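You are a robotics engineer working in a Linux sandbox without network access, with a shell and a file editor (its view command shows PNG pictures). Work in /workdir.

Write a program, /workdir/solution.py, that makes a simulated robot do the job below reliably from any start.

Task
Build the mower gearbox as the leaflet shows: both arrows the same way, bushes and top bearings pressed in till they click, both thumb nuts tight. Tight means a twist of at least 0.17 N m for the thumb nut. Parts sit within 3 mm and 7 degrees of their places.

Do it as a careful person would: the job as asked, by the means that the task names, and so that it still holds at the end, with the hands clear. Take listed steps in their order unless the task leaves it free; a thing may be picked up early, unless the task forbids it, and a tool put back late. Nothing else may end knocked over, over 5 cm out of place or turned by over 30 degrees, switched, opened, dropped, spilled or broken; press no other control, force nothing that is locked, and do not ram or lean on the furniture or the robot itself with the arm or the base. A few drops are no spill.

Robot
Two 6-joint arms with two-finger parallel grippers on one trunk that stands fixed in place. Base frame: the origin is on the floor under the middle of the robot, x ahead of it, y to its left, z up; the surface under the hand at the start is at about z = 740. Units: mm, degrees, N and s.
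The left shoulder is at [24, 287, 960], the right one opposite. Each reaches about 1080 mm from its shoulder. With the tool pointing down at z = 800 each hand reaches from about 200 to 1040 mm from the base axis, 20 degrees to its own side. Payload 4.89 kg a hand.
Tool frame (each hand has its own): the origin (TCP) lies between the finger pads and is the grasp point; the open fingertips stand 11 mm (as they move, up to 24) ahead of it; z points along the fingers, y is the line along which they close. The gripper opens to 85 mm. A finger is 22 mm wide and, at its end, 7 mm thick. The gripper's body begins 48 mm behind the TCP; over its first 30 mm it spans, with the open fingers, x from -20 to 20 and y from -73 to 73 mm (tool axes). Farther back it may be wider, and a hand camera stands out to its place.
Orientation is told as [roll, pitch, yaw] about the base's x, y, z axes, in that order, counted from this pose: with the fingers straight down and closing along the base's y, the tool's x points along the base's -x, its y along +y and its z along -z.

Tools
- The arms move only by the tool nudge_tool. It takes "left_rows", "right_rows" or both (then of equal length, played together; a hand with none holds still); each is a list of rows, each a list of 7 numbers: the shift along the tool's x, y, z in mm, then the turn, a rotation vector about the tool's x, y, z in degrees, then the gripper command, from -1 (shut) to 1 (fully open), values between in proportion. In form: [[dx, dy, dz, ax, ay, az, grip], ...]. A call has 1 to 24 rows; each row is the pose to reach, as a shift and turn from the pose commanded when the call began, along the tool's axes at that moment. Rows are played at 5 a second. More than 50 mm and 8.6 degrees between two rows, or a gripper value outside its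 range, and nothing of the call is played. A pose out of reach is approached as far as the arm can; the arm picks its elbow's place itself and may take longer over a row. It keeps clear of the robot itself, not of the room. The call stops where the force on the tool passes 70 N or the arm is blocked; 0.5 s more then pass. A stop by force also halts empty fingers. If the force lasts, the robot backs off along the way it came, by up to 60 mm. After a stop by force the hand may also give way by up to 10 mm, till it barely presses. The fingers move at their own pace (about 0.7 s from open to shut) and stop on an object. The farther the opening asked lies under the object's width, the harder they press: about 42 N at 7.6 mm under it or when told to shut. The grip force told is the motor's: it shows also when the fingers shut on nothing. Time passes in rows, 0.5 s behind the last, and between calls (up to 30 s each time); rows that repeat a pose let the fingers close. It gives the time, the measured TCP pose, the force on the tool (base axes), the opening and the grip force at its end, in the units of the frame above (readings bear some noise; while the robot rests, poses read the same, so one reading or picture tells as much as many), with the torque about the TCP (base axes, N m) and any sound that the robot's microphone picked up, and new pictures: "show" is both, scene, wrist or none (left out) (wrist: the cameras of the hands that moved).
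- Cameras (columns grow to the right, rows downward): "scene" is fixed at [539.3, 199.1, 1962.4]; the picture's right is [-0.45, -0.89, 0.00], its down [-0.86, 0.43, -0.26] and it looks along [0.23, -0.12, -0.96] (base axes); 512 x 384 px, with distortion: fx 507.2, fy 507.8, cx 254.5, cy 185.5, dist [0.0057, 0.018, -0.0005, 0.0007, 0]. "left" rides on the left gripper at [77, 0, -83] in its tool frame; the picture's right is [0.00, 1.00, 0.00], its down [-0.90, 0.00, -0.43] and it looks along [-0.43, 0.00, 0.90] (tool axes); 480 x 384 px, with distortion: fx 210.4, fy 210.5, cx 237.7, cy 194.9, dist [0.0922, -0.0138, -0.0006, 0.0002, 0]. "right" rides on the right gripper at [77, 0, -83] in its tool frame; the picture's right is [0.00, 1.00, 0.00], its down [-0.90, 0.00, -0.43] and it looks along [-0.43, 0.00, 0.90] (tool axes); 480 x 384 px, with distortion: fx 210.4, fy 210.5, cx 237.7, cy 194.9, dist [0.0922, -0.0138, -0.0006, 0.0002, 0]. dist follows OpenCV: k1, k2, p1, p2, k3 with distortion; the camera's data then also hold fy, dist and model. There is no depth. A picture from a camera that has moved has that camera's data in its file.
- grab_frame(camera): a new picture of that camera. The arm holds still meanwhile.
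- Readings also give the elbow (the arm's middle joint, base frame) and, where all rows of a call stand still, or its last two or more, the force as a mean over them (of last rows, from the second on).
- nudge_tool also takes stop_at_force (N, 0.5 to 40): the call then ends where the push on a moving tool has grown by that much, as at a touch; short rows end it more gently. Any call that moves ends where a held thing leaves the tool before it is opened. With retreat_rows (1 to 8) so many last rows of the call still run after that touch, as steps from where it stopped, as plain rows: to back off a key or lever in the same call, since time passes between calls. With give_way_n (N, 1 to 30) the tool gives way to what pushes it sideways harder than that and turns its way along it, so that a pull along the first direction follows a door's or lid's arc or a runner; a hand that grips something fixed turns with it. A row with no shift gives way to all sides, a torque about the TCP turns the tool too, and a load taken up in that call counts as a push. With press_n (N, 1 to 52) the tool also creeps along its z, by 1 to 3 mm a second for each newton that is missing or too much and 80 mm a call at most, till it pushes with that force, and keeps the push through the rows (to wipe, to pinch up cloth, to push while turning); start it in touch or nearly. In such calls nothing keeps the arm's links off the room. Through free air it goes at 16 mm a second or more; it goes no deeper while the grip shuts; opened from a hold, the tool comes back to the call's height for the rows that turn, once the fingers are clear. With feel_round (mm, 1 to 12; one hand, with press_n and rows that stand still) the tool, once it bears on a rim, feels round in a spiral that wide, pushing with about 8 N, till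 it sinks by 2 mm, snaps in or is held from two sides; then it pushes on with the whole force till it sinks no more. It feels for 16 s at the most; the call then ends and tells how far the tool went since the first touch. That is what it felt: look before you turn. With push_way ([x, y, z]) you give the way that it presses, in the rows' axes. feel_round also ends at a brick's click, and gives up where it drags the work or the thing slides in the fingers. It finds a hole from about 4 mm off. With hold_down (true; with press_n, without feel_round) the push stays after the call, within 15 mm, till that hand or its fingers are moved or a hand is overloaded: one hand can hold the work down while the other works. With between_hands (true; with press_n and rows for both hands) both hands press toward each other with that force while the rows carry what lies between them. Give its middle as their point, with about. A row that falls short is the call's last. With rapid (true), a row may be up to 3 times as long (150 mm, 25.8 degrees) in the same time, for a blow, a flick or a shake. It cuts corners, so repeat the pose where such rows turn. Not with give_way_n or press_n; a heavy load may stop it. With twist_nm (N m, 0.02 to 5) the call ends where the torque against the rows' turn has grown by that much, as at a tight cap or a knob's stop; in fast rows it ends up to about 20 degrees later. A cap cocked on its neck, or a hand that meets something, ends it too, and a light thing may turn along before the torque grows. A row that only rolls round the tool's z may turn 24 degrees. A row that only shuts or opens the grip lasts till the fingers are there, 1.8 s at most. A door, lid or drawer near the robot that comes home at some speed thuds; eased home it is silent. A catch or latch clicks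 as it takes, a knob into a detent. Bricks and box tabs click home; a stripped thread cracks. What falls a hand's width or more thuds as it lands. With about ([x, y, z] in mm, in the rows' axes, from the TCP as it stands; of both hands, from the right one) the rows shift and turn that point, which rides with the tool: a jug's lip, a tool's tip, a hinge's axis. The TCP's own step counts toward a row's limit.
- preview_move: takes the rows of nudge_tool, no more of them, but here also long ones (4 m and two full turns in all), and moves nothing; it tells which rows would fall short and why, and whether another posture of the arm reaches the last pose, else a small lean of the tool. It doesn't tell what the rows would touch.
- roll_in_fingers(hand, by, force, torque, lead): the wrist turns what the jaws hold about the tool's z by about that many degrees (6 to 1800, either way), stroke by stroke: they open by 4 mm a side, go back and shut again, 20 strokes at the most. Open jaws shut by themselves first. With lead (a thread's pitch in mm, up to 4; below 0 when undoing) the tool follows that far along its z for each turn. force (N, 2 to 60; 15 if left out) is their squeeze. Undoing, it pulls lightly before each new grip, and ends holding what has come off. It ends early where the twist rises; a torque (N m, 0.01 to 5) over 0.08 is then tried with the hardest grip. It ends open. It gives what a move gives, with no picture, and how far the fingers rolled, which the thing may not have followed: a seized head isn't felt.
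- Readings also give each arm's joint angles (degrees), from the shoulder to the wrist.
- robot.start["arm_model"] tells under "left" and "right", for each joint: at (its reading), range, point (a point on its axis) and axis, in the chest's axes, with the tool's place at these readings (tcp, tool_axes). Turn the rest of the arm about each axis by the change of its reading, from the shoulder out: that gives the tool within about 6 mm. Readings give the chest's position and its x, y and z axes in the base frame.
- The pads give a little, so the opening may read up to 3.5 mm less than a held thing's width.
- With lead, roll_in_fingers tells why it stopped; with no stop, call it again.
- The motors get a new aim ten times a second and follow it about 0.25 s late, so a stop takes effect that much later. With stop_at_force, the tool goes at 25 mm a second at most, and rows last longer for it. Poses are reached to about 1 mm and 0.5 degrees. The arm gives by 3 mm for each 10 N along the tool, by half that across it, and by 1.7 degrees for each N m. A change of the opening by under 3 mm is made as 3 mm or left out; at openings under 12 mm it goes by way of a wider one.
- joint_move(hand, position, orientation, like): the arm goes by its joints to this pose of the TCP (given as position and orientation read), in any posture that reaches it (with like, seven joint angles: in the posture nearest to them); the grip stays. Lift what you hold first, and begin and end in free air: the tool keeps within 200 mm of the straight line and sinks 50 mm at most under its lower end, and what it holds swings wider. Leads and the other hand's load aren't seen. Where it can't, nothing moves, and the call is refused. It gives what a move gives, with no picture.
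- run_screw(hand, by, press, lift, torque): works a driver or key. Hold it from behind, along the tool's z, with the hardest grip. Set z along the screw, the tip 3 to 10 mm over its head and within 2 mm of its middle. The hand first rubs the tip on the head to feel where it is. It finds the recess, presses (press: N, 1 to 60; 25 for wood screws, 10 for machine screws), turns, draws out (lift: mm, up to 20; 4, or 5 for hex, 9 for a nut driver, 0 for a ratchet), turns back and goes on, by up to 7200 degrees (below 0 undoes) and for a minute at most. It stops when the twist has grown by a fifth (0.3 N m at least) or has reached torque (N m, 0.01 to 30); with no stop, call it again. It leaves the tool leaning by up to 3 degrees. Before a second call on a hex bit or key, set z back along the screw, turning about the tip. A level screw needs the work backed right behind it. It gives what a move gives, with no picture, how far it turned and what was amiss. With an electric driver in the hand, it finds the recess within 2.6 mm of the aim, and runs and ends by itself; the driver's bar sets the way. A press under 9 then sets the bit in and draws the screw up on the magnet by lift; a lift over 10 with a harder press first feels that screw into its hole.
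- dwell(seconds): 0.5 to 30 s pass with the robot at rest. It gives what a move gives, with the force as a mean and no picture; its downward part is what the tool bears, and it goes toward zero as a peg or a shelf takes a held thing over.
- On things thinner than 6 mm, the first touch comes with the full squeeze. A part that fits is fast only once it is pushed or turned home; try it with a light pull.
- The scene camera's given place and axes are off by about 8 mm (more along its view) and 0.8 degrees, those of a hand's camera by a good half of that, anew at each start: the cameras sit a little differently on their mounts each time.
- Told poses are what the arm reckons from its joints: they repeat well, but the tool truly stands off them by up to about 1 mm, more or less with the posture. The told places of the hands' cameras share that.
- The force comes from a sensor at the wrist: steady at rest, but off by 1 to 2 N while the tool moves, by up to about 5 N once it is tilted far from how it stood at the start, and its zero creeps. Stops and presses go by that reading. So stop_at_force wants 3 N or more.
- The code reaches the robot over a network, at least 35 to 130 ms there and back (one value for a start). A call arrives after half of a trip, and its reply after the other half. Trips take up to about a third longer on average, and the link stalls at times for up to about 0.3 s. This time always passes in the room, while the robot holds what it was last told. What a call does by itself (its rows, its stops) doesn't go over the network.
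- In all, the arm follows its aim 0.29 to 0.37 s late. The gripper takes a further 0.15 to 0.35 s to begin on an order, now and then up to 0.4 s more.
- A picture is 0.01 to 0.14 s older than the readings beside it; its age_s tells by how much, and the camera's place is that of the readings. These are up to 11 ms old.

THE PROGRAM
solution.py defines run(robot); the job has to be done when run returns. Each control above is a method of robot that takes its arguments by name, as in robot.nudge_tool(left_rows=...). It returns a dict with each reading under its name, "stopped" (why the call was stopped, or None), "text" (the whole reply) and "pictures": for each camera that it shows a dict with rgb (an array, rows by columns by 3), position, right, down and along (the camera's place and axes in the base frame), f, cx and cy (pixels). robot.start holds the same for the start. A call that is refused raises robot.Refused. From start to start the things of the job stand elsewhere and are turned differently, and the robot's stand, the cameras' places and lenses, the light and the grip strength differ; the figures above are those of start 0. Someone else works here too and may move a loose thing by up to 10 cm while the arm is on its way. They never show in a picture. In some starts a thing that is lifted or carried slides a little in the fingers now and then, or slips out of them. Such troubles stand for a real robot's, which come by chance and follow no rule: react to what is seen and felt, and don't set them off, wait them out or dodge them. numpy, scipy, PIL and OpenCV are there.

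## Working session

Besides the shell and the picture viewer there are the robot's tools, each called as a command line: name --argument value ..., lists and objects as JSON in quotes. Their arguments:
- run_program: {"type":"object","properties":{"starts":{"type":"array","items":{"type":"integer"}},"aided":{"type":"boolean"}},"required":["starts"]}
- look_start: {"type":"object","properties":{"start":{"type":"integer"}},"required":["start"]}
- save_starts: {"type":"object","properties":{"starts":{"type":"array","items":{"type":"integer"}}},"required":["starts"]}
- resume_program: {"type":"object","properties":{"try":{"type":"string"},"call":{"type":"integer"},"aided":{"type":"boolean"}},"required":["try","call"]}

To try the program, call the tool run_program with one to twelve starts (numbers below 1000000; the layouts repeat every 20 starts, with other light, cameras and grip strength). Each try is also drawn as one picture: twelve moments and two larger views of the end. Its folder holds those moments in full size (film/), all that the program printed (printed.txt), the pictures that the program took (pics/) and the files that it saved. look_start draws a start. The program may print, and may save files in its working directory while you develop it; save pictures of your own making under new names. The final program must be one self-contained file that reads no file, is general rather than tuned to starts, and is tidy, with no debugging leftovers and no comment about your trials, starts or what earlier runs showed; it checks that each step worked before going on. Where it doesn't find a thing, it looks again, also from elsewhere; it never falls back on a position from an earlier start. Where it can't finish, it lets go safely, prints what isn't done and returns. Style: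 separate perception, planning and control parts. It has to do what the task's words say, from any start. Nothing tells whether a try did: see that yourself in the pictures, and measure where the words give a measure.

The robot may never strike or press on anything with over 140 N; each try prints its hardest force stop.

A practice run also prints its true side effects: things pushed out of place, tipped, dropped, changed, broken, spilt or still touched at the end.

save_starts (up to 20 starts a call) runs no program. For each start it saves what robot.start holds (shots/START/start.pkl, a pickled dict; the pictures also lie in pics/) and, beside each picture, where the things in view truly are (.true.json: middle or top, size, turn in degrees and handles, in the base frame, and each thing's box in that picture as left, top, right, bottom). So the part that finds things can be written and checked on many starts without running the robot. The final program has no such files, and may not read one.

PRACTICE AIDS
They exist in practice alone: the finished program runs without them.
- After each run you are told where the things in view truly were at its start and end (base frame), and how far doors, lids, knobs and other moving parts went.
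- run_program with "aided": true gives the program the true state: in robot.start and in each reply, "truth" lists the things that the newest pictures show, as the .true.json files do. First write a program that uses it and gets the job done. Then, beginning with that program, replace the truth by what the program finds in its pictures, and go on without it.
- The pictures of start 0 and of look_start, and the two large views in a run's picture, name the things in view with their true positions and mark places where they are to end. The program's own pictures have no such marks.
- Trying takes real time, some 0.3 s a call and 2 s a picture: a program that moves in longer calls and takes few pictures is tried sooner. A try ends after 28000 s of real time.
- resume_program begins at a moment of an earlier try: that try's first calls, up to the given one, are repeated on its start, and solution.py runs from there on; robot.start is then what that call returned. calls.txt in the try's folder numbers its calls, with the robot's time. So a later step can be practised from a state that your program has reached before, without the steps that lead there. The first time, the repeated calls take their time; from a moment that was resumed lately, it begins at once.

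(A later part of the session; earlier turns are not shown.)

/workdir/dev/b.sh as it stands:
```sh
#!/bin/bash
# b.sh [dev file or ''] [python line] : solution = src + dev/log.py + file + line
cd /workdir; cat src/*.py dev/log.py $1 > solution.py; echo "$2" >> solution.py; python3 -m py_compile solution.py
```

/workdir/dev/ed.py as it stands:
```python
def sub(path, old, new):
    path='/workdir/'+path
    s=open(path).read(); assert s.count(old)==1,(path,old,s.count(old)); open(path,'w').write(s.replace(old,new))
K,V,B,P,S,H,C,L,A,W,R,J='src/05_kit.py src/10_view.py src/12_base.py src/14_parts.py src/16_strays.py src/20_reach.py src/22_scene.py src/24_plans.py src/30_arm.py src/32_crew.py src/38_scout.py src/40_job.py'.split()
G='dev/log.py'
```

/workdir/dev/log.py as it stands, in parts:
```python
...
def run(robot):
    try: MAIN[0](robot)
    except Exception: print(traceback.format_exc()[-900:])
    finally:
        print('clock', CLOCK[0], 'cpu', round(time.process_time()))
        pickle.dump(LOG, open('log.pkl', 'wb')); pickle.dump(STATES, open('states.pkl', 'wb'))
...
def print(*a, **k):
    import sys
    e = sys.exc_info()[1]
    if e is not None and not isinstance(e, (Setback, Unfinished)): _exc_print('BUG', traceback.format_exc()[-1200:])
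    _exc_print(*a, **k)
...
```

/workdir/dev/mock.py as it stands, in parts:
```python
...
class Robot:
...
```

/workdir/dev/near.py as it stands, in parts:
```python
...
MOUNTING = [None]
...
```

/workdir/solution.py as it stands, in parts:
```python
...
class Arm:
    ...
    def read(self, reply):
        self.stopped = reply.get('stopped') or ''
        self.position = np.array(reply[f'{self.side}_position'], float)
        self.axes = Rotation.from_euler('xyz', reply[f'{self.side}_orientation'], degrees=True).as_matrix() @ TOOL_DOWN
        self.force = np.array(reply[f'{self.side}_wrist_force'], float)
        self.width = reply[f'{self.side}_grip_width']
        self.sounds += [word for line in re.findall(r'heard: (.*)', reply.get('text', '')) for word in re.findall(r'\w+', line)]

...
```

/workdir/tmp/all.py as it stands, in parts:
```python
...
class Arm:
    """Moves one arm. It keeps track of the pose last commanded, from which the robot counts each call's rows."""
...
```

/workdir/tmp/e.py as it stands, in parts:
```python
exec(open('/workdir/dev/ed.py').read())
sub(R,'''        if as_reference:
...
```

```bash
cd /workdir; cat src/00_head.py src/05_kit.py src/40_job.py
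```

```text
"""Builds the mower gearbox of the leaflet with two arms.

The file has five parts: the kit's measures, perception, planning, control and the job itself.
Lengths are in mm, angles in degrees and forces in N, all in the robot's base frame.
"""
import itertools
import re
from dataclasses import dataclass, field, replace
from functools import cached_property, lru_cache, partial

import cv2
import numpy as np
from scipy.ndimage import gaussian_filter1d, maximum_filter
from scipy.optimize import least_squares, linear_sum_assignment
from scipy.spatial import cKDTree
from scipy.spatial.transform import Rotation

UP = np.array([0.0, 0.0, 1.0])
TOOL_DOWN = np.diag([-1.0, 1.0, -1.0])


def wrap(angle):
    return (angle + 180.0) % 360.0 - 180.0


def attitude(yaw, tilt=0.0):
    """The axes of a thing that is turned by yaw and whose top leans backwards by tilt."""
    (c, s, _), (ct, st, _) = heading(yaw), heading(tilt)
    return np.array([[c * ct, -s, -c * st], [s * ct, c, -s * st], [st, 0, ct]])


def heading(yaw):
    return np.array([np.cos(np.radians(yaw)), np.sin(np.radians(yaw)), 0.0])


def apart(a, b):
    """The level distance between two points."""
    return float(np.hypot(a[0] - b[0], a[1] - b[1]))


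@dataclass(frozen=True)
class Pose:
    """A tool pose whose fingers close along a level line.

    At yaw 0 the camera is on the robot's side. A tilt below 0 lifts the camera.
    """
    position: np.ndarray
    yaw: float = 0.0
    tilt: float = 0.0

    @cached_property
    def axes(self):
        return attitude(self.yaw, self.tilt) @ TOOL_DOWN

    def moved(self, shift):
        return replace(self, position=self.position + shift)

    def raised(self, height):
        return self.moved(height * UP)

    def at_height(self, z):
        return self.raised(z - self.position[2])


# ----------------------------------------------------------------------------------------------
# The kit. The base's and the cover's own frames lie under their middle hole, x along the arrow.
# ----------------------------------------------------------------------------------------------

BENCH_Z, BENCH_FRONT = 740.0, 595.0
HOLES = (43.125, 0.0, -43.125)
STUDS = (86.25, -98.25)
BODY_MIDDLE = -6.0
FLANGE_TOP, DECK_TOP, STUD_TOP = 7.0, 18.0, 87.0
COVER_SHOULDER, COVER_TOP = 44.0, 56.0
BASE_HALF, COVER_HALF, RACK_HALF = (122.0, 50.0), (106.0, 40.0), (62.0, 25.0)
RACK_FLOOR, RACK_TOP, RACK_HOLES = 6.0, 28.0, (40.0, 0.0, -40.0)


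@dataclass(frozen=True, eq=False)
class Shape:
    """A thing that the fingers can take. Heights count from its foot as it stands upright."""
    name: str
    tiers: tuple          # its cross-section, from below: bottom, top, radius
    grip_height: float    # where the fingertips end when they hold it by its top tier

    @property
    def height(self):
        return self.tiers[-1][1]

    @property
    def radius(self):
        return max(radius for _, _, radius in self.tiers)

    def depth(self, tilt):
        """How far its middle lies over its lowest point when it is so tilted."""
        cos, sin, _ = heading(tilt)
        return max(radius * abs(sin) + (self.height / 2 - z) * cos for bottom, top, radius in self.tiers for z in (bottom, top))

    def top(self, tilt):
        return self.depth(tilt) + self.depth(tilt + 180)


@dataclass(frozen=True, eq=False)
class Kind(Shape):
    """A kind of round part."""
    count: int
    metal: str
    face: tuple           # the inner and outer radius of its top face
    bore: tuple           # the bore's radius, and how far under the top it begins
    rests: tuple          # the tilts at which it can lie still
    rims: tuple           # circular edges seen from above: height, radius
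    lower_rims: tuple = ()
    cores: tuple = ()     # what is solid of its toothed or grooved tiers: bottom, top, radius

    @property
    def walls(self):
        """The tiers that are smooth cylinders."""
        return tuple(tier for tier in self.tiers if not any(tier[0] <= core[0] < tier[1] for core in self.cores))

    @property
    def alike_both_ways(self):
        return len(self.tiers) == 1


BASE = Shape('base', ((0, FLANGE_TOP, 50), (FLANGE_TOP, DECK_TOP, 40)), FLANGE_TOP + 2.5)
COVER = Shape('cover', ((0, COVER_SHOULDER, 40), (COVER_SHOULDER, COVER_TOP, 21)), COVER_SHOULDER + 2)
BUSH = Kind('bush', ((0, 10, 7.5), (10, 18, 11)), 10.5, 3, 'bronze', (6.7, 10.6), (5.4, 1.2), (0, 70, 90, 180),
            ((17.5, 11), (10, 11), (0.5, 7.5)))
DOWEL = Kind('dowel', ((0, 22, 6),), 13, 2, 'steel', (3.9, 5.4), (3.9, 0), (0, 90), ((21.1, 5.9), (0.7, 5.9)))
SPACER = Kind('spacer', ((0, 12, 9),), 4, 1, 'steel', (5.0, 9.0), (5.2, 0.5), (0, 90), ((12, 8.95), (0.8, 8.95)))
LARGE_GEAR = Kind('large gear', ((0, 9.7, 30), (9.7, 23, 11.1)), 13, 1, 'steel', (5.8, 10.2), (5.3, 0.5), (0, 90, 145, 180),
                  ((22.2, 11.2), (9.7, 24.5)), ((0, 24.5),), ((0, 9.7, 24.5),))
DOUBLE_GEAR = Kind('double gear', ((0, 12, 17), (12, 21.6, 30), (21.6, 32, 11.1)), 23.5, 1, 'brass', (5.5, 10.1), (5.35, 0.5),
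                   (0, 43, 90, 151, 180), ((31.2, 11.2), (21.6, 24.6)), ((12, 24.6), (0, 11)), ((12, 21.6, 24.6), (0, 12, 11)))
SMALL_GEAR = Kind('small gear', ((0, 10, 17), (10, 20, 11.1)), 11.5, 1, 'steel', (5.5, 10.5), (5.4, 0.4), (0, 90, 120, 180),
                  ((19.3, 11.1),), ((0, 11),), ((0, 10, 11),))
NUT = Kind('thumb nut', ((0, 14, 11.9),), 4, 2, 'brass', (5.3, 11.1), (4.4, 1.0), (0, 90), ((13.2, 11.9), (0.7, 11.9)))
BEARING = Kind('top bearing', ((0, 8, 9), (8, 16, 12.4)), 8.5, 3, 'steel', (5.6, 9.1), (5.5, 0), (0, 66, 90, 180),
               ((16, 9.3), (14.5, 12.5), (8, 12.5), (0.5, 9)))
PULLEY = Kind('pulley', ((0, 14, 25), (14, 23, 11)), 15.5, 1, 'steel', (5.2, 11.0), (5.2, 0), (0, 90, 147, 180),
              ((23, 11), (14, 11), (14, 25), (2, 25)), (), ((12.5, 14, 25), (0, 2, 25), (2, 12.5, 19)))
SHORT_SHAFT = Kind('short shaft', ((0, 74, 5),), 56, 2, 'steel', (3.3, 4.9), (), (0, 58, 68, 90), ((74, 3.9), (1.1, 5)))
LONG_SHAFT = Kind('long shaft', ((0, 94, 5),), 76, 1, 'steel', (3.3, 4.9), (), (0, 58, 72, 90), ((94, 3.9), (1.1, 5)))
SHAFTS = (LONG_SHAFT, SHORT_SHAFT)
RINGS = (BUSH, DOWEL, SPACER, LARGE_GEAR, DOUBLE_GEAR, SMALL_GEAR, NUT, BEARING, PULLEY)


@dataclass(frozen=True, eq=False)
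class Seat:
    """Where a part belongs, along the base. Heights are those of its foot over the bench."""
    kind: Shape
    along: float
    height: float
    entries: tuple        # where it meets a hole or a pin on its way down
    teeth: float = 0.0    # where its teeth meet those of its neighbour
    snaps: bool = False


BUSH_SEATS = [Seat(BUSH, along, 8, (DECK_TOP,), snaps=True) for along in HOLES]
DOWEL_SEATS = [Seat(DOWEL, along, 7, (STUD_TOP, DECK_TOP)) for along in STUDS]
SHAFT_SEATS = [Seat(kind, along, 7, (26,)) for kind, along in zip((LONG_SHAFT, SHORT_SHAFT, SHORT_SHAFT), HOLES)]
GEAR_SEATS = [Seat(SPACER, HOLES[0], 26, (101,)), Seat(LARGE_GEAR, HOLES[2], 26, (81,)),
              Seat(DOUBLE_GEAR, HOLES[1], 26, (81,), teeth=35.7), Seat(SMALL_GEAR, HOLES[0], 38, (101,), teeth=47.7)]
COVER_SEAT = Seat(COVER, BODY_MIDDLE, DECK_TOP, (101, STUD_TOP, 29))
NUT_SEATS = [Seat(NUT, along, 74, (STUD_TOP,)) for along in STUDS]
BEARING_SEATS = [Seat(BEARING, along, 66, (top, 74), snaps=True) for along, top in zip(HOLES, (101, 81, 81))]
PULLEY_SEAT = Seat(PULLEY, HOLES[0], 82, (101,))
SEATS = BUSH_SEATS + DOWEL_SEATS + SHAFT_SEATS + GEAR_SEATS + NUT_SEATS + BEARING_SEATS + [PULLEY_SEAT]
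THREAD_START, THREAD_PITCH = 81.4, 1.25


# ----------------------------------------------------------------------------------------------
# The job
# ----------------------------------------------------------------------------------------------

MISREADINGS = (ValueError, IndexError, cv2.error)    # what a fit can end in when a picture shows too little


class Job:
    """The leaflet's steps, each tried again where it goes wrong."""

    def __init__(self, robot):
        self.scene = Scene()
        self.crew = Crew(robot, self.scene)
        self.arms = self.crew.arms
        self.scout = Scout(self.crew)
        self.unproven, self.second_looks, self.cover_home, self.pops_mended = set(), set(), None, 0

    def steps(self):
        def building_in(seats):
            return [(seat.kind.name, partial(self.build_in, seat)) for seat in seats]

        return ([('stock-taking', self.scout.take_stock), ('base', self.place_base)]
                + building_in(BUSH_SEATS + DOWEL_SEATS + SHAFT_SEATS + GEAR_SEATS) + [('cover', self.mount_cover)]
                + building_in(NUT_SEATS + BEARING_SEATS + [PULLEY_SEAT])
                + [('check of the bearings', partial(self.reseat, BEARING_SEATS[1:] + [PULLEY_SEAT]))])

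    def attempt(self, name, step):
        self.scene.felt.clear()
        self.scout.reference = None
        for _ in range(12):
            try:
                self.free_hands()
                self.scout.settle_doubts()
                return step()
            except (Setback, *MISREADINGS) as setback:
                print(f'{name}: {setback}')
        raise Unfinished('it went wrong too often')

    def free_hands(self):
        for arm in self.arms:
            if arm.hold and arm.hold.kind is COVER:
                cover, yaw = self.cover_home
                self.crew.set_down(arm, cover.point(BODY_MIDDLE), yaw)
                self.scene.cover = cover
            elif arm.hold:
                self.set_aside(arm, doubt=arm.hold.kind in RINGS)

    def set_aside(self, arm, banned=None, doubt=False):
        """Sets the part in the hand on a free spot. With doubt, or if it is laid down, it is looked at again before it is used."""
        hold = arm.hold
        takers = self.arms if banned else builders(self.arms, self.scene.base, 20) or self.arms
        place = plan_set_down(arm, self.scene, takers, banned) or plan_set_down(arm, self.scene, self.arms)
        if place is None:
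            raise Unfinished(f'there is no room to set the {hold.kind.name} down')
        self.crew.set_down(arm, *place)
        self.scene.loose.append(Part(hold.kind, *place, hold.lean))
        if doubt or hold.lean:
            self.scene.doubted.append(self.scene.loose[-1])

    def take(self, part, grasp):
        scene = self.scene
        if grasp.look:
            self.scout.confirm_part(part, grasp)
            if room_to_descend(grasp.arm.reach, grasp.hold, part.foot, grasp.yaw, scene.obstacles(part)) < 2:
                raise Setback(f'something stands in the way of the {part.kind.name}')
        try:
            self.crew.pick(grasp.arm, grasp.hold, part.foot, grasp.yaw)
        except Setback:
            scene.disprove(part)
            raise
        scene.loose.remove(part)
        scene.disproved.clear()
        scene.felt.clear()
        self.crew.lift(grasp.arm)

    def shift(self, part, banned=None):
        """Moves a part to a free place in good reach, and turns it towards upright if it has fallen over."""
        kind, obstacles = part.kind, self.scene.obstacles(part)
        if part.tilt:
            grasp = plan_turn(self.arms, part, obstacles)
        else:
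            heights = (3.5,) * (kind in RINGS and not kind.cores) + (kind.grip_height,)
            grasp = plan_grasp(self.arms, part, [upright_hold(kind, tilt, height) for tilt in TILTS for height in heights], obstacles)
        if grasp is None:
            return self.make_room(part)
        self.take(part, grasp)
        grasp.arm.hold = grasp.arm.hold.turned(grasp.turn)
        self.set_aside(grasp.arm, banned)

    def make_room(self, part):
        """Moves away a neighbour that keeps the fingers from a part."""
        if self.scene.felt:
            return self.scene.felt.clear()
        for other in sorted(self.scene.loose, key=lambda other: apart(other.foot, part.foot)):
            holds = [upright_hold(other.kind, tilt) for tilt in TILTS]
            if other is not part and apart(other.foot, part.foot) < 130 and not other.tilt:
                if grasp := plan_grasp(self.arms, other, holds, self.scene.obstacles(other)):
                    self.take(other, grasp)
                    return self.set_aside(grasp.arm, lambda spots, _: np.linalg.norm(spots - part.foot, axis=1) < 150)
        self.scene.disprove(part)
        raise Setback(f'there is no way to take the {part.kind.name}')

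    def choose(self, seat):
        """A part for this seat and a grasp with which it can be put in. Parts are first moved or stood up where that is needed."""
        kind, scene = seat.kind, self.scene
        holds = [upright_hold(kind, tilt) for tilt in TILTS if kind in SHAFTS or abs(tilt) <= STEEPEST_MOUNT * (kind is not NUT)]
        for _ in range(6):
            if not any(part.kind is kind for part in scene.loose):
                scene.lose(kind, scene.base.place)
            self.scout.settle_doubts()
            parts = sorted((part for part in scene.loose if part.kind is kind), key=lambda part: not scene.astray(part))
            grasps = {part: plan_grasp(self.arms, part, holds, scene.obstacles(part), lambda arm, hold: plan_mount(arm.reach, scene, seat, hold, part))
                      for part in parts if not scene.astray(parts[0])}
            if grasp := cheapest(grasps.values()):
                return next(part for part in parts if grasps[part] is grasp), grasp
            self.shift(parts[0])
        raise Setback(f'the {kind.name} is not yet ready to be taken')

    def build_in(self, seat):
        if seat not in self.scene.filled:
            self.mount(seat)
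        if seat.snaps:
            self.press_home(seat)
        elif seat.kind is NUT:
            self.check_nut(seat)
        elif seat in self.unproven and seat.kind.radius > PRESS_OPENING / 2:
            self.check_seated(seat)

    def mount(self, seat):
        part, grasp = self.choose(seat)
        arm, hold = grasp.arm, grasp.hold
        yaw, look = plan_mount(arm.reach, self.scene, seat, hold, part)
        self.scout.take_reference(arm, yaw)
        base = self.scout.measure(BASE, arm, look, hold.opening)
        self.take(part, grasp)
        self.crew.heard('snap')
        proven = self.crew.insert(arm, seat, base, yaw)
        self.scene.filled.append(seat)
        if seat.kind is NUT:
            proven = self.crew.screw_down(arm)
        self.unproven = self.unproven - {seat} if proven else self.unproven | {seat}
        self.crew.let_go(arm, hold.opening, hold.hover)

    def take_back(self, seat, reason):
        """Gives a part up as built in, so that it is looked for and put in anew."""
        self.scene.filled.remove(seat)
        self.scene.lose(seat.kind, self.scene.in_seat(seat).foot)
        raise Setback(f'the {seat.kind.name} {reason}')

    def bear_on(self, seat):
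        """Sets the fingers on a part that is built in. Gives the arm, and how far the part stands over its place."""
        plan = plan_press(sorted(self.arms, key=lambda arm: arm.parked), self.scene, seat)
        if plan is None:
            self.place_base()
            raise Setback(f'the {seat.kind.name} is out of reach')
        arm, yaw, look = plan
        if arm is not self.scout.measured_by:
            self.scout.measure(BASE, arm, look, 32)
        return arm, self.crew.bear_on(arm, self.scene.base.point(seat.along, 0, seat.height + seat.kind.height), yaw)

    def press_home(self, seat):
        arm, proud = self.bear_on(seat)
        snapped = -2 < proud < 7 and (self.crew.heard('snap') or self.crew.press(arm, (22, 32, 42, 50)))
        self.crew.withdraw(arm)
        if not snapped:
            self.doubt_seat(seat, 'did not click')

    def check_seated(self, seat):
        arm, proud = self.bear_on(seat)
        self.crew.withdraw(arm)
        if abs(proud) > 2:
            self.doubt_seat(seat, 'is not down in its place')

    def doubt_seat(self, seat, reason):
        """Has the gearbox measured again; if that has been done for this part already, the part is taken out."""
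        if seat in self.second_looks:
            self.second_looks.remove(seat)
            self.take_back(seat, reason)
        self.second_looks.add(seat)
        self.scout.measured_by = None
        raise Setback(f'the {seat.kind.name} {reason}')

    def check_nut(self, seat):
        """Feels whether a thumb nut is down on the cover, and turns it on if it is not or did not get tight."""
        arm, proud = self.bear_on(seat)
        self.crew.withdraw(arm)
        if proud < -2:
            self.doubt_seat(seat, 'is not on its stud')
        if proud > 2 or seat in self.unproven:
            hold = upright_hold(NUT, 0)
            self.crew.close_on(arm, hold, self.scene.in_seat(seat).foot + proud * UP, arm.pose.yaw)
            self.unproven = self.unproven - {seat} if self.crew.screw_down(arm) else self.unproven | {seat}
            self.crew.let_go(arm, hold.opening, hold.hover)
            raise Setback('a thumb nut needed more turns')

    def reseat(self, seats):
        """If a bush or a bearing was heard to pop loose, presses on the topmost part of each shaft."""
        pops = self.crew.sounds.count('pop')
        for seat in seats if self.popped() else ():
            arm, proud = self.bear_on(seat)
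            if -2 < proud < 5:
                self.crew.press(arm, (22, 32, 42))
            self.crew.withdraw(arm)
        self.pops_mended = pops
        if self.popped():
            raise Setback('something has popped loose again')

    def popped(self):
        return self.crew.sounds.count('pop') > self.pops_mended

    def bring_nearer(self, body, half, alongs, suits):
        """Slides the base or the cover to a place that suits, or clears the way for that."""
        scene, frame = self.scene, getattr(self.scene, body.name)
        rings = [part for part in scene.loose if part.kind in RINGS]
        studs = [frame.world(STUD_POINTS)] * (body is BASE)
        for shift, blocking in plan_slides(frame, half, suits, scene.obstacles(body, *rings), rings)[:40]:
            others = scene.obstacles(body, *blocking)

            def usable(arm, hold, foot, yaw):
                return all(room_to_descend(arm.reach, hold, foot + share * shift, yaw, others) >= 5 for share in np.linspace(1, 0.1, 10))

            if grasp := plan_body_grasp(self.arms, body, frame, alongs, 40, np.concatenate([others] + studs), usable):
                break
        else:
            return
        for part in blocking:
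            self.scout.settle_doubts()
            self.shift(part, lambda spots, radius: swept_gap(spots, frame, half, shift) < radius + 26)
        if not blocking:
            measured = self.scout.measure(body, grasp.arm, grasp.look, grasp.hold.opening)
            if apart(measured.place, frame.place) < 6:
                grasp.yaw += measured.yaw - frame.yaw
                setattr(scene, body.name, self.crew.slide(measured, grasp, shift))
                self.scout.measure(body, grasp.arm, grasp.look.moved(shift))

    def place_base(self):
        """Brings the base where both arms can work on it upright, or else one of them."""
        for wanted, _ in itertools.product((2, 1), range(6)):
            if len(builders(self.arms, self.scene.base, 22)) >= wanted:
                return
            self.bring_nearer(BASE, BASE_HALF, BODY_MIDDLE + np.arange(-54, 55, 18), lambda base: len(builders(self.arms, base, 30)) >= wanted)
        raise Unfinished('the base cannot be brought within reach')

    def mount_cover(self):
        scene, crew = self.scene, self.crew

        def reaches_seat(arm, hold, cover, yaw):
            pose = hold.pose(scene.base.point(BODY_MIDDLE, 0, DECK_TOP), yaw + scene.base.yaw - cover.yaw)
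            return arm.reach.holds(pose) and arm.reach.holds(pose.raised(96))

        def suits(cover):
            hold = upright_hold(COVER, 0)
            return any(arm.reach.holds(hold.pose(cover.point(BODY_MIDDLE, 0, 34), yaw), 30) and reaches_seat(arm, hold, cover, yaw)
                       for arm in self.arms for yaw in (cover.yaw, cover.yaw + 180))

        self.reseat(GEAR_SEATS[1:])
        if not scene.cover:
            self.scout.search_body(COVER)
        for _ in range(5):
            grasp = plan_body_grasp(self.arms, COVER, scene.cover, [BODY_MIDDLE], 16, scene.obstacles(COVER),
                                    lambda arm, hold, _, yaw: reaches_seat(arm, hold, scene.cover, yaw))
            if grasp:
                break
            self.bring_nearer(COVER, COVER_HALF, BODY_MIDDLE + np.arange(-72, 73, 18), suits)
        else:
            raise Unfinished('the cover cannot be brought within reach')
        arm, hold, turn = grasp.arm, grasp.hold, grasp.yaw - scene.cover.yaw
        look = plan_look(arm.reach, scene.base.point(BODY_MIDDLE, 0, DECK_TOP), scene.base.yaw + turn, hold.tilt,
                         (215, 240, 270), hold.opening, scene.obstacles(), slants=(0, 8, 16, 24))
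        on_base = apart(scene.cover.place, scene.base.place) < 6
        base = scene.base if on_base or not look else self.scout.measure(BASE, arm, look[1], hold.opening)
        cover = self.scout.measure(COVER, arm, grasp.look, hold.opening)
        crew.pick(arm, hold, cover.point(BODY_MIDDLE), cover.yaw + turn)
        scene.cover, self.cover_home = None, (cover, cover.yaw + turn)
        crew.lift(arm)
        if not crew.insert(arm, COVER_SEAT, base, base.yaw + turn) or self.popped():
            arm.rise(96, 6)
            raise Setback('the cover does not go right down, or a bush has popped loose under it')
        scene.covered = True
        crew.let_go(arm, hold.opening, 30)

    def finish(self):
        """Sets down whatever is still held and takes the hands clear."""
        for action in [self.free_hands] * 2 + [partial(self.crew.park, arm) for arm in self.arms]:
            try:
                action()
            except (Setback, Unfinished) as trouble:
                print(f'clearing up: {trouble}')


def run(robot):
    job = Job(robot)
    steps = job.steps()
    try:
        while steps:
            job.attempt(*steps[0])
            del steps[0]
        print('The gearbox is built.')
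    except Exception as reason:
        print(f'Stopped: {reason}. Not done: {", ".join(name for name, _ in steps)}.')
    job.finish()
```

```bash
cd /workdir; grep -m3 -n -A14 "BUG" runs/028_start0/printed.txt | head -50
```

```text
1:BUG Traceback (most recent call last):
2-  File "solution.py", line 2212, in attempt
3-    return step()
4-  File "solution.py", line 2299, in build_in
5-    self.mount(seat)
6-    ~~~~~~~~~~^^^^^^
7-  File "solution.py", line 2313, in mount
8-    self.take(part, grasp)
9-    ~~~~~~~~~^^^^^^^^^^^^^
10-  File "solution.py", line 2252, in take
11-    self.crew.lift(grasp.arm)
12-    ~~~~~~~~~~~~~~^^^^^^^^^^^
13-  File "solution.py", line 2604, in _lifted
14-    if key not in NEAR['seen'] and STEP[0] == arm.hold.kind.name and MOUNTING[0]:
15-                                                                     ~~~~~~~~^^^
--
18:BUG Traceback (most recent call last):
19-  File "solution.py", line 2212, in attempt
20-    return step()
21-  File "solution.py", line 2299, in build_in
22-    self.mount(seat)
23-    ~~~~~~~~~~^^^^^^
24-  File "solution.py", line 2313, in mount
25-    self.take(part, grasp)
26-    ~~~~~~~~~^^^^^^^^^^^^^
27-  File "solution.py", line 2252, in take
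28-    self.crew.lift(grasp.arm)
29-    ~~~~~~~~~~~~~~^^^^^^^^^^^
30-  File "solution.py", line 2604, in _lifted
31-    if key not in NEAR['seen'] and STEP[0] == arm.hold.kind.name and MOUNTING[0]:
32-                                                                     ~~~~~~~~^^^
--
35:BUG Traceback (most recent call last):
36-  File "solution.py", line 2212, in attempt
37-    return step()
38-  File "solution.py", line 2299, in build_in
39-    self.mount(seat)
40-    ~~~~~~~~~~^^^^^^
41-  File "solution.py", line 2313, in mount
42-    self.take(part, grasp)
43-    ~~~~~~~~~^^^^^^^^^^^^^
44-  File "solution.py", line 2252, in take
45-    self.crew.lift(grasp.arm)
46-    ~~~~~~~~~~~~~~^^^^^^^^^^^
47-  File "solution.py", line 2604, in _lifted
48-    if key not in NEAR['seen'] and STEP[0] == arm.hold.kind.name and MOUNTING[0]:
49-                                                                     ~~~~~~~~^^^
```

```bash
cd /workdir; cat src/32_crew.py src/38_scout.py
```

```text
# ----------------------------------------------------------------------------------------------
# Control: handling things
# ----------------------------------------------------------------------------------------------

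TOUCH = 4.0
PRESS_OPENING = 13.5
NUT_TORQUE = 0.26


def descent(start, end, careful, fast=4.5):
    """Falling heights from start to end, close together round the careful ones."""
    heights = [max(start, end + 0.1)]
    while heights[-1] > end:
        ahead = min((heights[-1] - height for height in careful if heights[-1] > height - 3), default=99)
        heights.append(max(heights[-1] - np.clip(ahead - 2, 1.0, fast), end))
    return heights[1:]


class Crew:
    """Both arms among the things on the bench. One works while the other stands aside."""

    def __init__(self, robot, scene):
        self.scene, self.sounds = scene, []
        self.arms = [Arm(robot, side, self.sounds) for side in ('left', 'right')]

    def heard(self, sound):
        """Whether the microphone has picked up this sound since it was last asked for."""
        count = len(self.sounds)
        self.sounds[:] = [each for each in self.sounds if each != sound]
        return len(self.sounds) < count

    def travel(self, arm, goal, opening=None):
        opening = arm.opening if opening is None or arm.hold else opening
        for _ in range(3):
            plan, load = (plan_carry, arm.hold) if arm.hold else (plan_route, [arm.opening, opening])
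            legs = plan(arm.reach, arm.pose, goal, load, self.scene.obstacles())
            if legs is None:
                raise Setback(f'the {arm.side} arm finds no clear way')
            up, across, down = (leg + leg[-1:] for leg in legs)
            if opening != arm.opening:
                if not arm.follow(up, rapid=True):
                    continue
                arm.opening, up = opening, []
            arrived = arm.follow(up + across + down, rapid=True)
            self.check_hold(arm)
            if arrived:
                return
        raise Setback(f'the {arm.side} arm is held up on its way')

    def park(self, arm):
        if not arm.parked:
            self.travel(arm, Pose(np.array([560.0, 520.0 * arm.outward, 1000.0])))
            arm.parked = True

    def go(self, arm, goal, opening=None):
        for other in self.arms:
            if other is not arm:
                self.park(other)
        self.travel(arm, goal, opening)

    def look_from(self, arm, pose, opening=None):
        self.go(arm, pose, opening)
        return arm.look()

    def check_hold(self, arm):
        hold = arm.hold
        if hold and 'left the tool' in arm.stopped:
            arm.follow([arm.pose] * 4)
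        if hold and abs(arm.width - hold.width) > 3.5:
            self.scene.lose(hold.kind, arm.held_foot, arm.pose.yaw)
            self.let_go(arm, hold.opening, 20)
            raise Setback(f'the {hold.kind.name} has slipped out of the fingers')

    def close_on(self, arm, hold, foot, yaw):
        """Comes down round a thing and shuts the fingers on it. For a very low grip, the fingertips first feel for the floor."""
        pose = hold.pose(foot, yaw)
        self.go(arm, pose.raised(hold.hover), hold.opening)
        if abs(arm.width - hold.opening) > 3:
            arm.set_opening(hold.opening)
        growth = (fingertip_lead(hold.width) - fingertip_lead(hold.opening)) * heading(hold.tilt)[0]
        floor = -hold.tips - growth
        end, careful = (floor - 2.5, [floor]) if hold.tips < 2.5 else (0.0, [])
        if not arm.follow([pose.raised(height) for height in descent(hold.hover, end, careful, 3.5)], stop_at_force=4.5):
            if arm.position[2] - pose.position[2] > max(careful, default=0.0) + 2.8:
                tips = [arm.position + arm.axes @ [0, side * (arm.width / 2 + 4), fingertip_lead(arm.width)] for side in (-1, 1)]
                self.scene.felt[:] = tips
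                arm.move(pose.raised(hold.hover), 15)
                raise Setback('the fingers met something on their way down')
            arm.move(pose.at_height(arm.position[2] + growth + 0.7))
        arm.set_opening(0)
        if not -hold.slack < arm.width - hold.width < 2.5:
            self.let_go(arm, hold.opening, hold.hover)
            raise Setback(f'the fingers did not find the {hold.kind.name}')

    def pick(self, arm, hold, foot, yaw):
        self.close_on(arm, hold, foot, yaw)
        middle = arm.axes.T @ (foot + hold.kind.depth(hold.lean) * UP - arm.position)
        arm.hold = replace(hold, width=arm.width, middle=middle * [1, 0, 1])

    def lift(self, arm):
        hold, start = arm.hold, arm.pose
        lifted = arm.rise(34, 6, stop_at_force=20)
        self.check_hold(arm)
        if not lifted and arm.position[2] < start.position[2] + 25:
            arm.move(start, 4, stop_at_force=TOUCH)
            self.scene.lose(hold.kind, arm.held_foot, arm.pose.yaw)
            self.let_go(arm, hold.opening, hold.hover)
            raise Setback(f'the {hold.kind.name} is caught on something')

    def let_go(self, arm, opening, rise):
        arm.hold = None
        arm.set_opening(opening)
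        arm.rise(rise)

    def lower(self, arm, place, yaw, end, careful):
        """Lowers the load over a place till it touches or its foot is at the height end. Gives the height reached."""
        start = arm.held_foot[2] - place[2]
        poses = [arm.hold.pose(place + height * UP, yaw) for height in descent(start, end, careful)]
        if not arm.follow(poses, stop_at_force=TOUCH + (arm.hold.kind is COVER)):
            self.check_hold(arm)
            arm.move(arm.hold.pose(np.r_[place[:2], arm.held_foot[2] + 0.3], yaw))
        self.check_hold(arm)
        return arm.held_foot[2] - place[2]

    def set_down(self, arm, spot, yaw):
        hold = arm.hold
        self.go(arm, hold.pose(spot + 34 * UP, yaw))
        landing = max(-hold.tips, 0)
        height = self.lower(arm, spot, yaw, landing - 3.5, [landing])
        if height > landing + 6 + 6 * len(self.scene.felt):
            self.scene.felt.append(spot + height * UP)
            arm.rise(20)
            raise Setback(f'something is in the way where the {hold.kind.name} was to stand')
        self.let_go(arm, hold.opening, hold.hover)

    def coax(self, arm):
        """Pushes lightly on a part that sticks in a mouth. If it bears on the rim instead, it feels its way in."""
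        start = arm.position[2]
        arm.follow([arm.pose] * 8, press_n=8, push_way=[float(value) for value in -arm.axes[2]])
        self.check_hold(arm)
        if arm.position[2] > start - 3:
            arm.follow([arm.pose] * 2, press_n=8, feel_round=4, push_way=[float(value) for value in -arm.axes[2]])
            self.check_hold(arm)

    def insert(self, arm, seat, base, yaw):
        """Lowers the part in the hand into its seat. Tells whether it was felt to arrive, rather than just to be well in."""
        hold, place = arm.hold, base.point(seat.along)
        rest = THREAD_START if seat.kind is NUT else seat.height + 1.5 * seat.snaps
        gates = seat.entries + (seat.teeth,) * bool(seat.teeth)
        over = hold.pose(place + (gates[0] + 10) * UP, yaw)
        self.go(arm, over)
        free, turned, easings, coaxings = arm.force, yaw, 3, 2
        swings = [8, -8, 16, -16, 4, -4, 12, -12]
        while (height := self.lower(arm, place, turned, rest - 4.5, (*gates, rest, rest - 2))) > rest + 2.3:
            push = (arm.force - free) * [1, 1, 0]
            if np.linalg.norm(push) > 1.6 and easings:
                place, easings = place + 0.2 * push, easings - 1
            elif height < gates[-1] - 5:
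                return False
            elif height < seat.teeth + 4 and swings:
                arm.move(hold.pose(place + (height + 1.5) * UP, turned))
                turned = yaw + swings.pop(0)
                arm.move(hold.pose(place + (height + 1.5) * UP, turned))
            elif coaxings and height > seat.teeth + 4:
                self.coax(arm)
                place, coaxings = np.r_[arm.held_foot[:2], place[2]], coaxings - 1
            else:
                break
        if height > rest + 2.3 or (height < rest - 3.8 and arm.force[2] < free[2] + 2):
            arm.move(arm.pose.at_height(over.position[2]), 5)
            self.check_hold(arm)
            raise Setback(f'the {seat.kind.name} does not go into its place')
        return True

    def bear_on(self, arm, top, yaw):
        """Sets the nearly shut fingers on a part's top, a shaft between them. Gives how far over top they touch."""
        def tips_at(height):
            return Pose(top + (height + fingertip_lead(PRESS_OPENING)) * UP, yaw)

        self.go(arm, tips_at(36), 32)
        if arm.move(tips_at(14), 6, stop_at_force=TOUCH):
            arm.set_opening(PRESS_OPENING)
            arm.follow([tips_at(height) for height in descent(14, -3.5, [1], 2.5)], stop_at_force=TOUCH)
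        return arm.tips_z - top[2]

    def press(self, arm, forces):
        """Pushes down harder step by step till something snaps in. Tells whether it did."""
        for force in forces:
            arm.follow([arm.pose] * 6, press_n=force)
            if self.heard('snap'):
                return True
        return False

    def withdraw(self, arm):
        arm.rise(4)
        arm.set_opening(32)
        arm.rise(32)

    def screw_down(self, arm):
        """Turns the nut between the fingers down its stud. Tells whether it got tight."""
        arm.hold = None
        for _ in range(5):
            arm.call('roll_in_fingers', hand=arm.side, by=1800, force=15, torque=NUT_TORQUE, lead=THREAD_PITCH)
            arm.aim_where_it_is()
            arm.opening = arm.width
            if 'twist' in arm.stopped or arm.tips_z < BENCH_Z + NUT_SEATS[0].height + 1:
                break
        return 'rose to the torque' in arm.stopped

    def slide(self, frame, grasp, shift):
        """Draws the base or the cover over the bench. Gives the frame where it should be then."""
        arm, hold = grasp.arm, grasp.hold
        self.close_on(arm, hold, frame.point(grasp.along), grasp.yaw)
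        start = arm.pose
        arm.follow(line(start, start.moved(shift), 5), stop_at_force=18)
        shift = (arm.position - start.position) * [1, 1, 0]
        self.let_go(arm, hold.opening, 30)
        return frame.moved(shift)


# ----------------------------------------------------------------------------------------------
# Control: looking
# ----------------------------------------------------------------------------------------------

SURVEY_SHIFTS = ((0, 0), (40, -80), (-35, 60))


class Scout:
    """Looks for things with the hands' cameras and keeps the scene up to date."""

    def __init__(self, crew):
        self.crew, self.scene, self.arms = crew, crew.scene, crew.arms
        self.shifts, self.measured_by, self.reference = itertools.cycle(SURVEY_SHIFTS), None, None

    def survey(self):
        """Pictures of the whole bench, from other places each time."""
        shift, views = next(self.shifts), []
        for arm in self.arms[::-1]:
            own = [self.crew.look_from(arm, pose, FULL_OPENING) for pose in survey_poses(arm, shift)]
            if not arm.camera.wood.any():
                learn_wood(own)
            views += own
        return views

    def views_round(self, point):
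        return [self.crew.look_from(arm, pose, FULL_OPENING) for arm, pose in plan_overviews(self.arms, point, self.scene.obstacles())]

    def close_ups(self, guess):
        looks = plan_overviews(self.arms, guess.middle, self.scene.obstacles(), close=True)
        return [self.crew.look_from(arm, pose, FULL_OPENING) for arm, pose in looks]

    def widening_looks(self, place):
        """Sets of pictures: first of a place, then of the whole bench."""
        for look in (partial(self.views_round, place + 20 * UP), self.survey) * 2:
            if views := look():
                yield views

    def take_stock(self):
        """Finds the base, learns the cameras' mounts on it, and then finds everything else."""
        scene, views = self.scene, self.survey()
        base = find_body(views, base_outline, greyness, 12, BASE_HALF, (-12.0, -6.0, 0.0, 6.0, 12.0))
        if base is None:
            raise Setback('the base is not in sight')
        for arm in self.arms:
            own = [self.crew.look_from(arm, pose) for pose in calibration_poses(arm, np.r_[base.point(BODY_MIDDLE)[:2], BENCH_Z + DECK_TOP])]
            base = calibrate(own, base)
            if base is None:
                raise Setback(f'the {arm.side} camera gives no steady place for the base')
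            views += own
        for view in views:
            view.mount(view.camera.error)
        scene.base, scene.leaflet = base, find_leaflet(views, base)
        self.add_missing(views)
        for _ in range(2):
            if scene.missing() or not scene.cover or not scene.rack:
                self.add_missing(self.survey())

    def add_missing(self, views):
        scene = self.scene
        scene.cover = scene.cover or find_body(views, cover_outline, redness, COVER_SHOULDER, COVER_HALF)
        if not scene.rack and (rack := find_rack(views)):
            scene.rack = rack
            scene.loose += [Part(seat.kind, rack.point(x, 0, RACK_FLOOR)) for x, seat in zip(RACK_HOLES, SHAFT_SEATS)]
        scene.add_missing(find_rings(views))

    def confirm_part(self, part, grasp):
        """Measures a standing part from close by, and takes in what has changed round it."""
        view = self.crew.look_from(grasp.arm, grasp.look, grasp.hold.opening)
        foot = locate_part(view, part.kind, part.foot, 8)
        if foot is None:
            self.scene.doubted.append(part)
            raise Setback(f'the {part.kind.name} is not where it was')
        part.foot = foot
        self.scene.note_moved(find_rings([view]))

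    def measure(self, body, arm, pose, opening=None):
        """Measures the base or the cover with this arm's camera."""
        scene, view = self.scene, self.crew.look_from(arm, pose, opening)
        frame = track_body(view, *((scene.gearbox_outline, scene.base) if body is BASE else (cover_outline, scene.cover)))
        if frame is None:
            scene.doubted.append(body)
            raise Setback(f'the {body.name} is not where it was')
        setattr(scene, body.name, frame)
        if body is BASE:
            self.measured_by = arm
        return frame

    def take_reference(self, arm, yaw):
        """Takes a picture of the whole gearbox, against which a part that falls on it will show."""
        pose = arm.reach.nearest(sighting(self.scene.base.point(BODY_MIDDLE, 0, DECK_TOP), 300, yaw, 0, 14))
        look = partial(self.crew.look_from, arm, pose, FULL_OPENING)
        self.reference = look(), look

    def change(self):
        if self.reference:
            before, look_again = self.reference
            return Change(before, look_again())
        return None

    def settle_doubts(self):
        """Finds again whatever has been missed or dropped."""
        doubted = self.scene.doubted
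        while doubted:
            thing = doubted[0]
            search = self.search_part if isinstance(thing, Part) else self.search_body
            search(thing)
            doubted[:] = [other for other in doubted if other is not thing]

    def search_body(self, body):
        scene = self.scene
        if body is COVER:
            signs = cover_outline, redness, COVER_SHOULDER, COVER_HALF, (0.0, 9.0, 18.0)
        elif scene.covered:
            signs = scene.gearbox_outline, redness, DECK_TOP + COVER_SHOULDER, COVER_HALF
        else:
            signs = scene.gearbox_outline, greyness, 12, BASE_HALF
        last = getattr(scene, body.name) or scene.base
        for views in self.widening_looks(last.place):
            if frame := find_body(views, *signs):
                raised = frame.place[2] > BENCH_Z + 4
                setattr(scene, body.name, frame if raised else Frame(np.r_[frame.place[:2], BENCH_Z], frame.yaw))
                self.measured_by = None
                return
        raise Unfinished(f'the {body.name} cannot be found')

    def search_part(self, part):
        """Finds a part that may have moved or fallen over, and how it lies. The longer it takes, the less sure a sighting need be."""
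        scene, change, found = self.scene, self.change(), []
        for sure, views in zip((1.05, 0.85, 0.75, 0.65), self.widening_looks(part.foot)):
            if part.kind in SHAFTS and scene.rack:
                scene.move_rack(track_rack(views, scene.rack) or scene.rack)
            ground = scene.ground(part, change)
            guesses = [guess.part for guess in find_strays(views, part.kind, part.foot, ground)]
            scene.suspected = guesses[:4] + ground.perches * (part.kind in SHAFTS)
            for guess in [guess for guess in guesses if not any(alike(guess, each.part) for each in found)][:2]:
                close = self.close_ups(guess)
                found.append(examine(close if len(close) > 1 else close + views, guess, ground))
                if found[-1].score > 1.05:
                    break
            best = max(found, key=lambda sighting: sighting.score, default=None)
            if best and best.score > sure:
                part.foot, part.yaw, part.tilt, scene.suspected = best.part.foot, best.part.yaw, best.part.tilt, []
                return
        scene.loose.remove(part)
        raise Unfinished(f'the {part.kind.name} cannot be found')
```

```bash
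cd /workdir; python3 - <<'E'
exec(open('/workdir/dev/ed.py').read())
sub('dev/near.py', "and MOUNTING[0]:", "and MOUNTING[0] is not None:")
sub('dev/log.py', "    if e is not None and not isinstance(e, (Setback, Unfinished)): _exc_print", "    if 'file' not in k and e is not None and not isinstance(e, (Setback, Unfinished)): _exc_print")
E
dev/b.sh dev/near.py "NEAR['p']=0.6"; cat dev/mock.py; tail -5 solution.py
```

```text
exec(open('/workdir/dev/per.py').read())
import traceback
NAMES={'bronze bush':BUSH,'hollow dowel':DOWEL,'gear spacer':SPACER,'large gear':LARGE_GEAR,'double gear':DOUBLE_GEAR,'small gear':SMALL_GEAR,'top bearing':BEARING,'belt pulley':PULLEY,'thumb nut':NUT}
class Robot:
    class Refused(Exception): pass
    def __init__(s,n):
        s.start=pickle.load(open(f'/workdir/shots/{n%20}/start.pkl','rb')); s.clock=0
        s.P={h:np.array(s.start[h+'_position'],float) for h in('left','right')}; s.R={h:TOOL_DOWN.copy() for h in s.P}; s.w={h:85. for h in s.P}; s.want=22
    def reply(s,stopped=None,text=''):
        r=dict(stopped=stopped,text=text,clock=s.clock)
        for h in s.P:
            r[h+'_position']=s.P[h]; r[h+'_orientation']=Rotation.from_matrix(s.R[h]@TOOL_DOWN).as_euler('xyz',degrees=True); r[h+'_wrist_force']=r[h+'_moment']=[0,0,0]; r[h+'_grip_width']=s.w[h]
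        return r
    def nudge_tool(s,left_rows=None,right_rows=None,rapid=False,press_n=None,**k):
        h='left' if left_rows else 'right'; rows=np.array(left_rows or right_rows); assert len(rows)<=24
        prev=np.zeros(7); m=3 if rapid else 1
        arm=s.job.arms[h=='right']
        for r in rows:
            assert np.linalg.norm(r[:3]-prev[:3])<=50*m,'step'
            assert np.degrees((Rotation.from_rotvec(prev[3:6],degrees=True).inv()*Rotation.from_rotvec(r[3:6],degrees=True)).magnitude())<=8.6*m,'turn'
            prev=r
        s.P[h]=s.P[h]+s.R[h]@r[:3]; s.R[h]=s.R[h]@Rotation.from_rotvec(r[3:6],degrees=True).as_matrix()
        s.w[h]=(r[6]+1)*42.5 if r[6]>-1 else s.want; s.clock+=len(rows)/5+.6
        return s.reply(text='heard: snap' if press_n else '')
    def roll_in_fingers(s,hand,**k):
        s.w[hand]=34; s.P[hand]=s.P[hand]-6.2*UP; s.clock+=160; return s.reply('the twist at the wrist rose to the torque asked for')
def stock(self):
    th={}
    for f in glob.glob(f'/workdir/shots/{N%20}/pics/*.true.json'):
        for t in json.load(open(f))['things']: th.setdefault((t['name'],round(t['centre'][0]/5),round(t['centre'][1]/5)),t)
    sc=self.scene; g=lambda n:[t for t in th.values() if t['name']==n]
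    def fr(t): return Frame(np.r_[t['centre'][:2],740.]+6*heading(t['yaw']+180),t['yaw']+180)
    sc.base=fr(g('gearbox base')[0]); sc.cover=fr(g('gearbox cover')[0])
    L=np.r_[g('long shaft')[0]['centre'][:2],740.]; S=min((np.r_[t['centre'][:2],740.] for t in g('short shaft')),key=lambda p:apart(p,L))
    sc.rack=Frame(S,np.degrees(np.arctan2(*(L-S)[1::-1])))
    sc.loose=[Part(seat.kind, sc.rack.point(RACK_HOLES[k], 0, RACK_FLOOR)) for k, seat in enumerate(SHAFT_SEATS)]
    sc.loose+=[Part(NAMES[t['name']],np.r_[t['centre'][:2],740.]) for t in th.values() if t['name'] in NAMES]
    sc.leaflet=(np.array([1085.,-200,740]),np.array([1075.,250,740]))
    rng=np.random.default_rng(N)
    for k in sc.missing():
        while True:
            p=np.array([rng.uniform(615,1000),rng.uniform(-450,200),740])
            if np.linalg.norm((sc.obstacles()-p)[:,:2],axis=1).min()>k.radius+22: break
        sc.loose.append(Part(k,p))
Scout.take_stock=stock
Arm.look=lambda s:None
Scout.confirm_part=lambda s,part,g:s.crew.go(g.arm,g.look,g.hold.opening)
def measure(s,body,arm,pose,opening=None): s.crew.go(arm,pose,opening); s.measured_by=arm; return getattr(s.scene,body.name)
Scout.measure=measure
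EV=[]
_c=Crew.close_on
def close_on(s,arm,hold,foot,yaw):
    arm.robot.want=hold.width; EV.append(f'{arm.side[0]}{int(hold.width)}'+(f'/{int(hold.tilt)}' if hold.tilt else '')); _c(s,arm,hold,foot,yaw)
Crew.close_on=close_on
_s=Crew.set_down
def sd(s,*a): EV[-1]+='*'; _s(s,*a)
Crew.set_down=sd
_l=Crew.lower
Crew.lower=lambda s,arm,place,yaw,end,c:_l(s,arm,place,yaw,end+4.5 if end>0 else 0,c)
_b=Crew.bear_on
Crew.bear_on=lambda s,*a:_b(s,*a)*0
_sl=Crew.slide
def sl(s,f,g,shift): r=_sl(s,f,g,shift); EV[-1]+=str(shift[:2].astype(int)); return r
Crew.slide=sl
_i=Job.__init__
def init(s,robot): _i(s,robot); robot.job=s
Job.__init__=init
for N in map(int,sys.argv[1:]) if __name__=='__main__' and 'NOMAIN' not in globals() else []:
    t0=time.time(); EV.clear(); r=Robot(N); print('==',N,end=' ')
    try: run(r)
    except Exception: print(traceback.format_exc()[-700:])
    print('  ',' '.join(EV),'clock',round(r.clock),'cpu',round(time.time()-t0))
        if not any(p.kind is seat.kind for p in sc.loose) or seat.kind.count > 1: LOST.append(seat.kind)
        if seat not in sc.filled: sc.filled.append(seat)
Job.attempt = _skipping
LOST = []
NEAR['p']=0.6
```

```bash
cd /workdir; head -20 dev/per.py; mkdir -p tmp/mk; cd tmp/mk; cat > m.py <<'E'
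import sys
src=open('/workdir/dev/mock.py').read().split('\n',1)[1]
exec(open('/workdir/dev/per.py').read())
NOMAIN=1
exec(src)
_look=Arm.look
exec(open('/workdir/dev/log.py').read()); Arm.look=_look
exec(open('/workdir/dev/near.py').read())
N=0; r=Robot(0); run(r)
E
timeout 300 python3 m.py 2>&1 | tail -20; grep -c FORCED notes.txt
```

```text
import glob,pickle,time,json,sys
src=''.join(open(f).read() for f in sorted(glob.glob('/workdir/src/*.py')))
exec(compile(src,'/workdir/tmp/all.py','exec')); open('/workdir/tmp/all.py','w').write(src)
np.set_printoptions(suppress=True, precision=2, linewidth=200)
def load(run):
    L=pickle.load(open(f'/workdir/runs/{run}/log.pkl','rb')); cams={'left':Camera(),'right':Camera()}; out=[]
    for t,c,r,last in L:
        if c=='scene': continue
        R=Rotation.from_euler('xyz',last[c+'_orientation'],degrees=True).as_matrix()@TOOL_DOWN
        v=View(r['pictures'][c],cams[c],np.array(last[c+'_position']),R,last[c+'_grip_width']); v.tag=t; v.side=c; v.truth=r.get('truth'); out.append(v)
    return out,cams
def draw(v,outlines,f=2,box=None,mask=False):
    im=v.rgb[:,:,::-1].copy()
    if mask: im[v.clear<.5]=im[v.clear<.5]*0.6+np.array([100,0,0])
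    im=cv2.resize(im,None,fx=f,fy=f,interpolation=cv2.INTER_CUBIC)
    for o in outlines:
        for u in v.project(o.points): cv2.circle(im,tuple(np.round((u+.5)*f*16-8).astype(int).tolist()),12,(0,255,0),-1,cv2.LINE_AA,4)
    if box is not None:
        c,r=box; c=v.project(np.array(c,float)); im=cv2.getRectSubPix(im,(int(2*r*f),int(2*r*f)),tuple((c*f).tolist()))
    return im
Traceback (most recent call last):
  File "/workdir/tmp/mk/m.py", line 9, in <module>
    N=0; r=Robot(0); run(r)
           ^^^^^
NameError: name 'Robot' is not defined
0
```

```bash
cd /workdir/tmp/mk; sed -i 's/^src=/msrc=/; s/exec(src)/exec(msrc)/' m.py; timeout 300 python3 m.py 2>&1 | tail -20; grep -c FORCED notes.txt
```

```text
The gearbox is built.
clock 1077.199999999999 cpu 10
9
```

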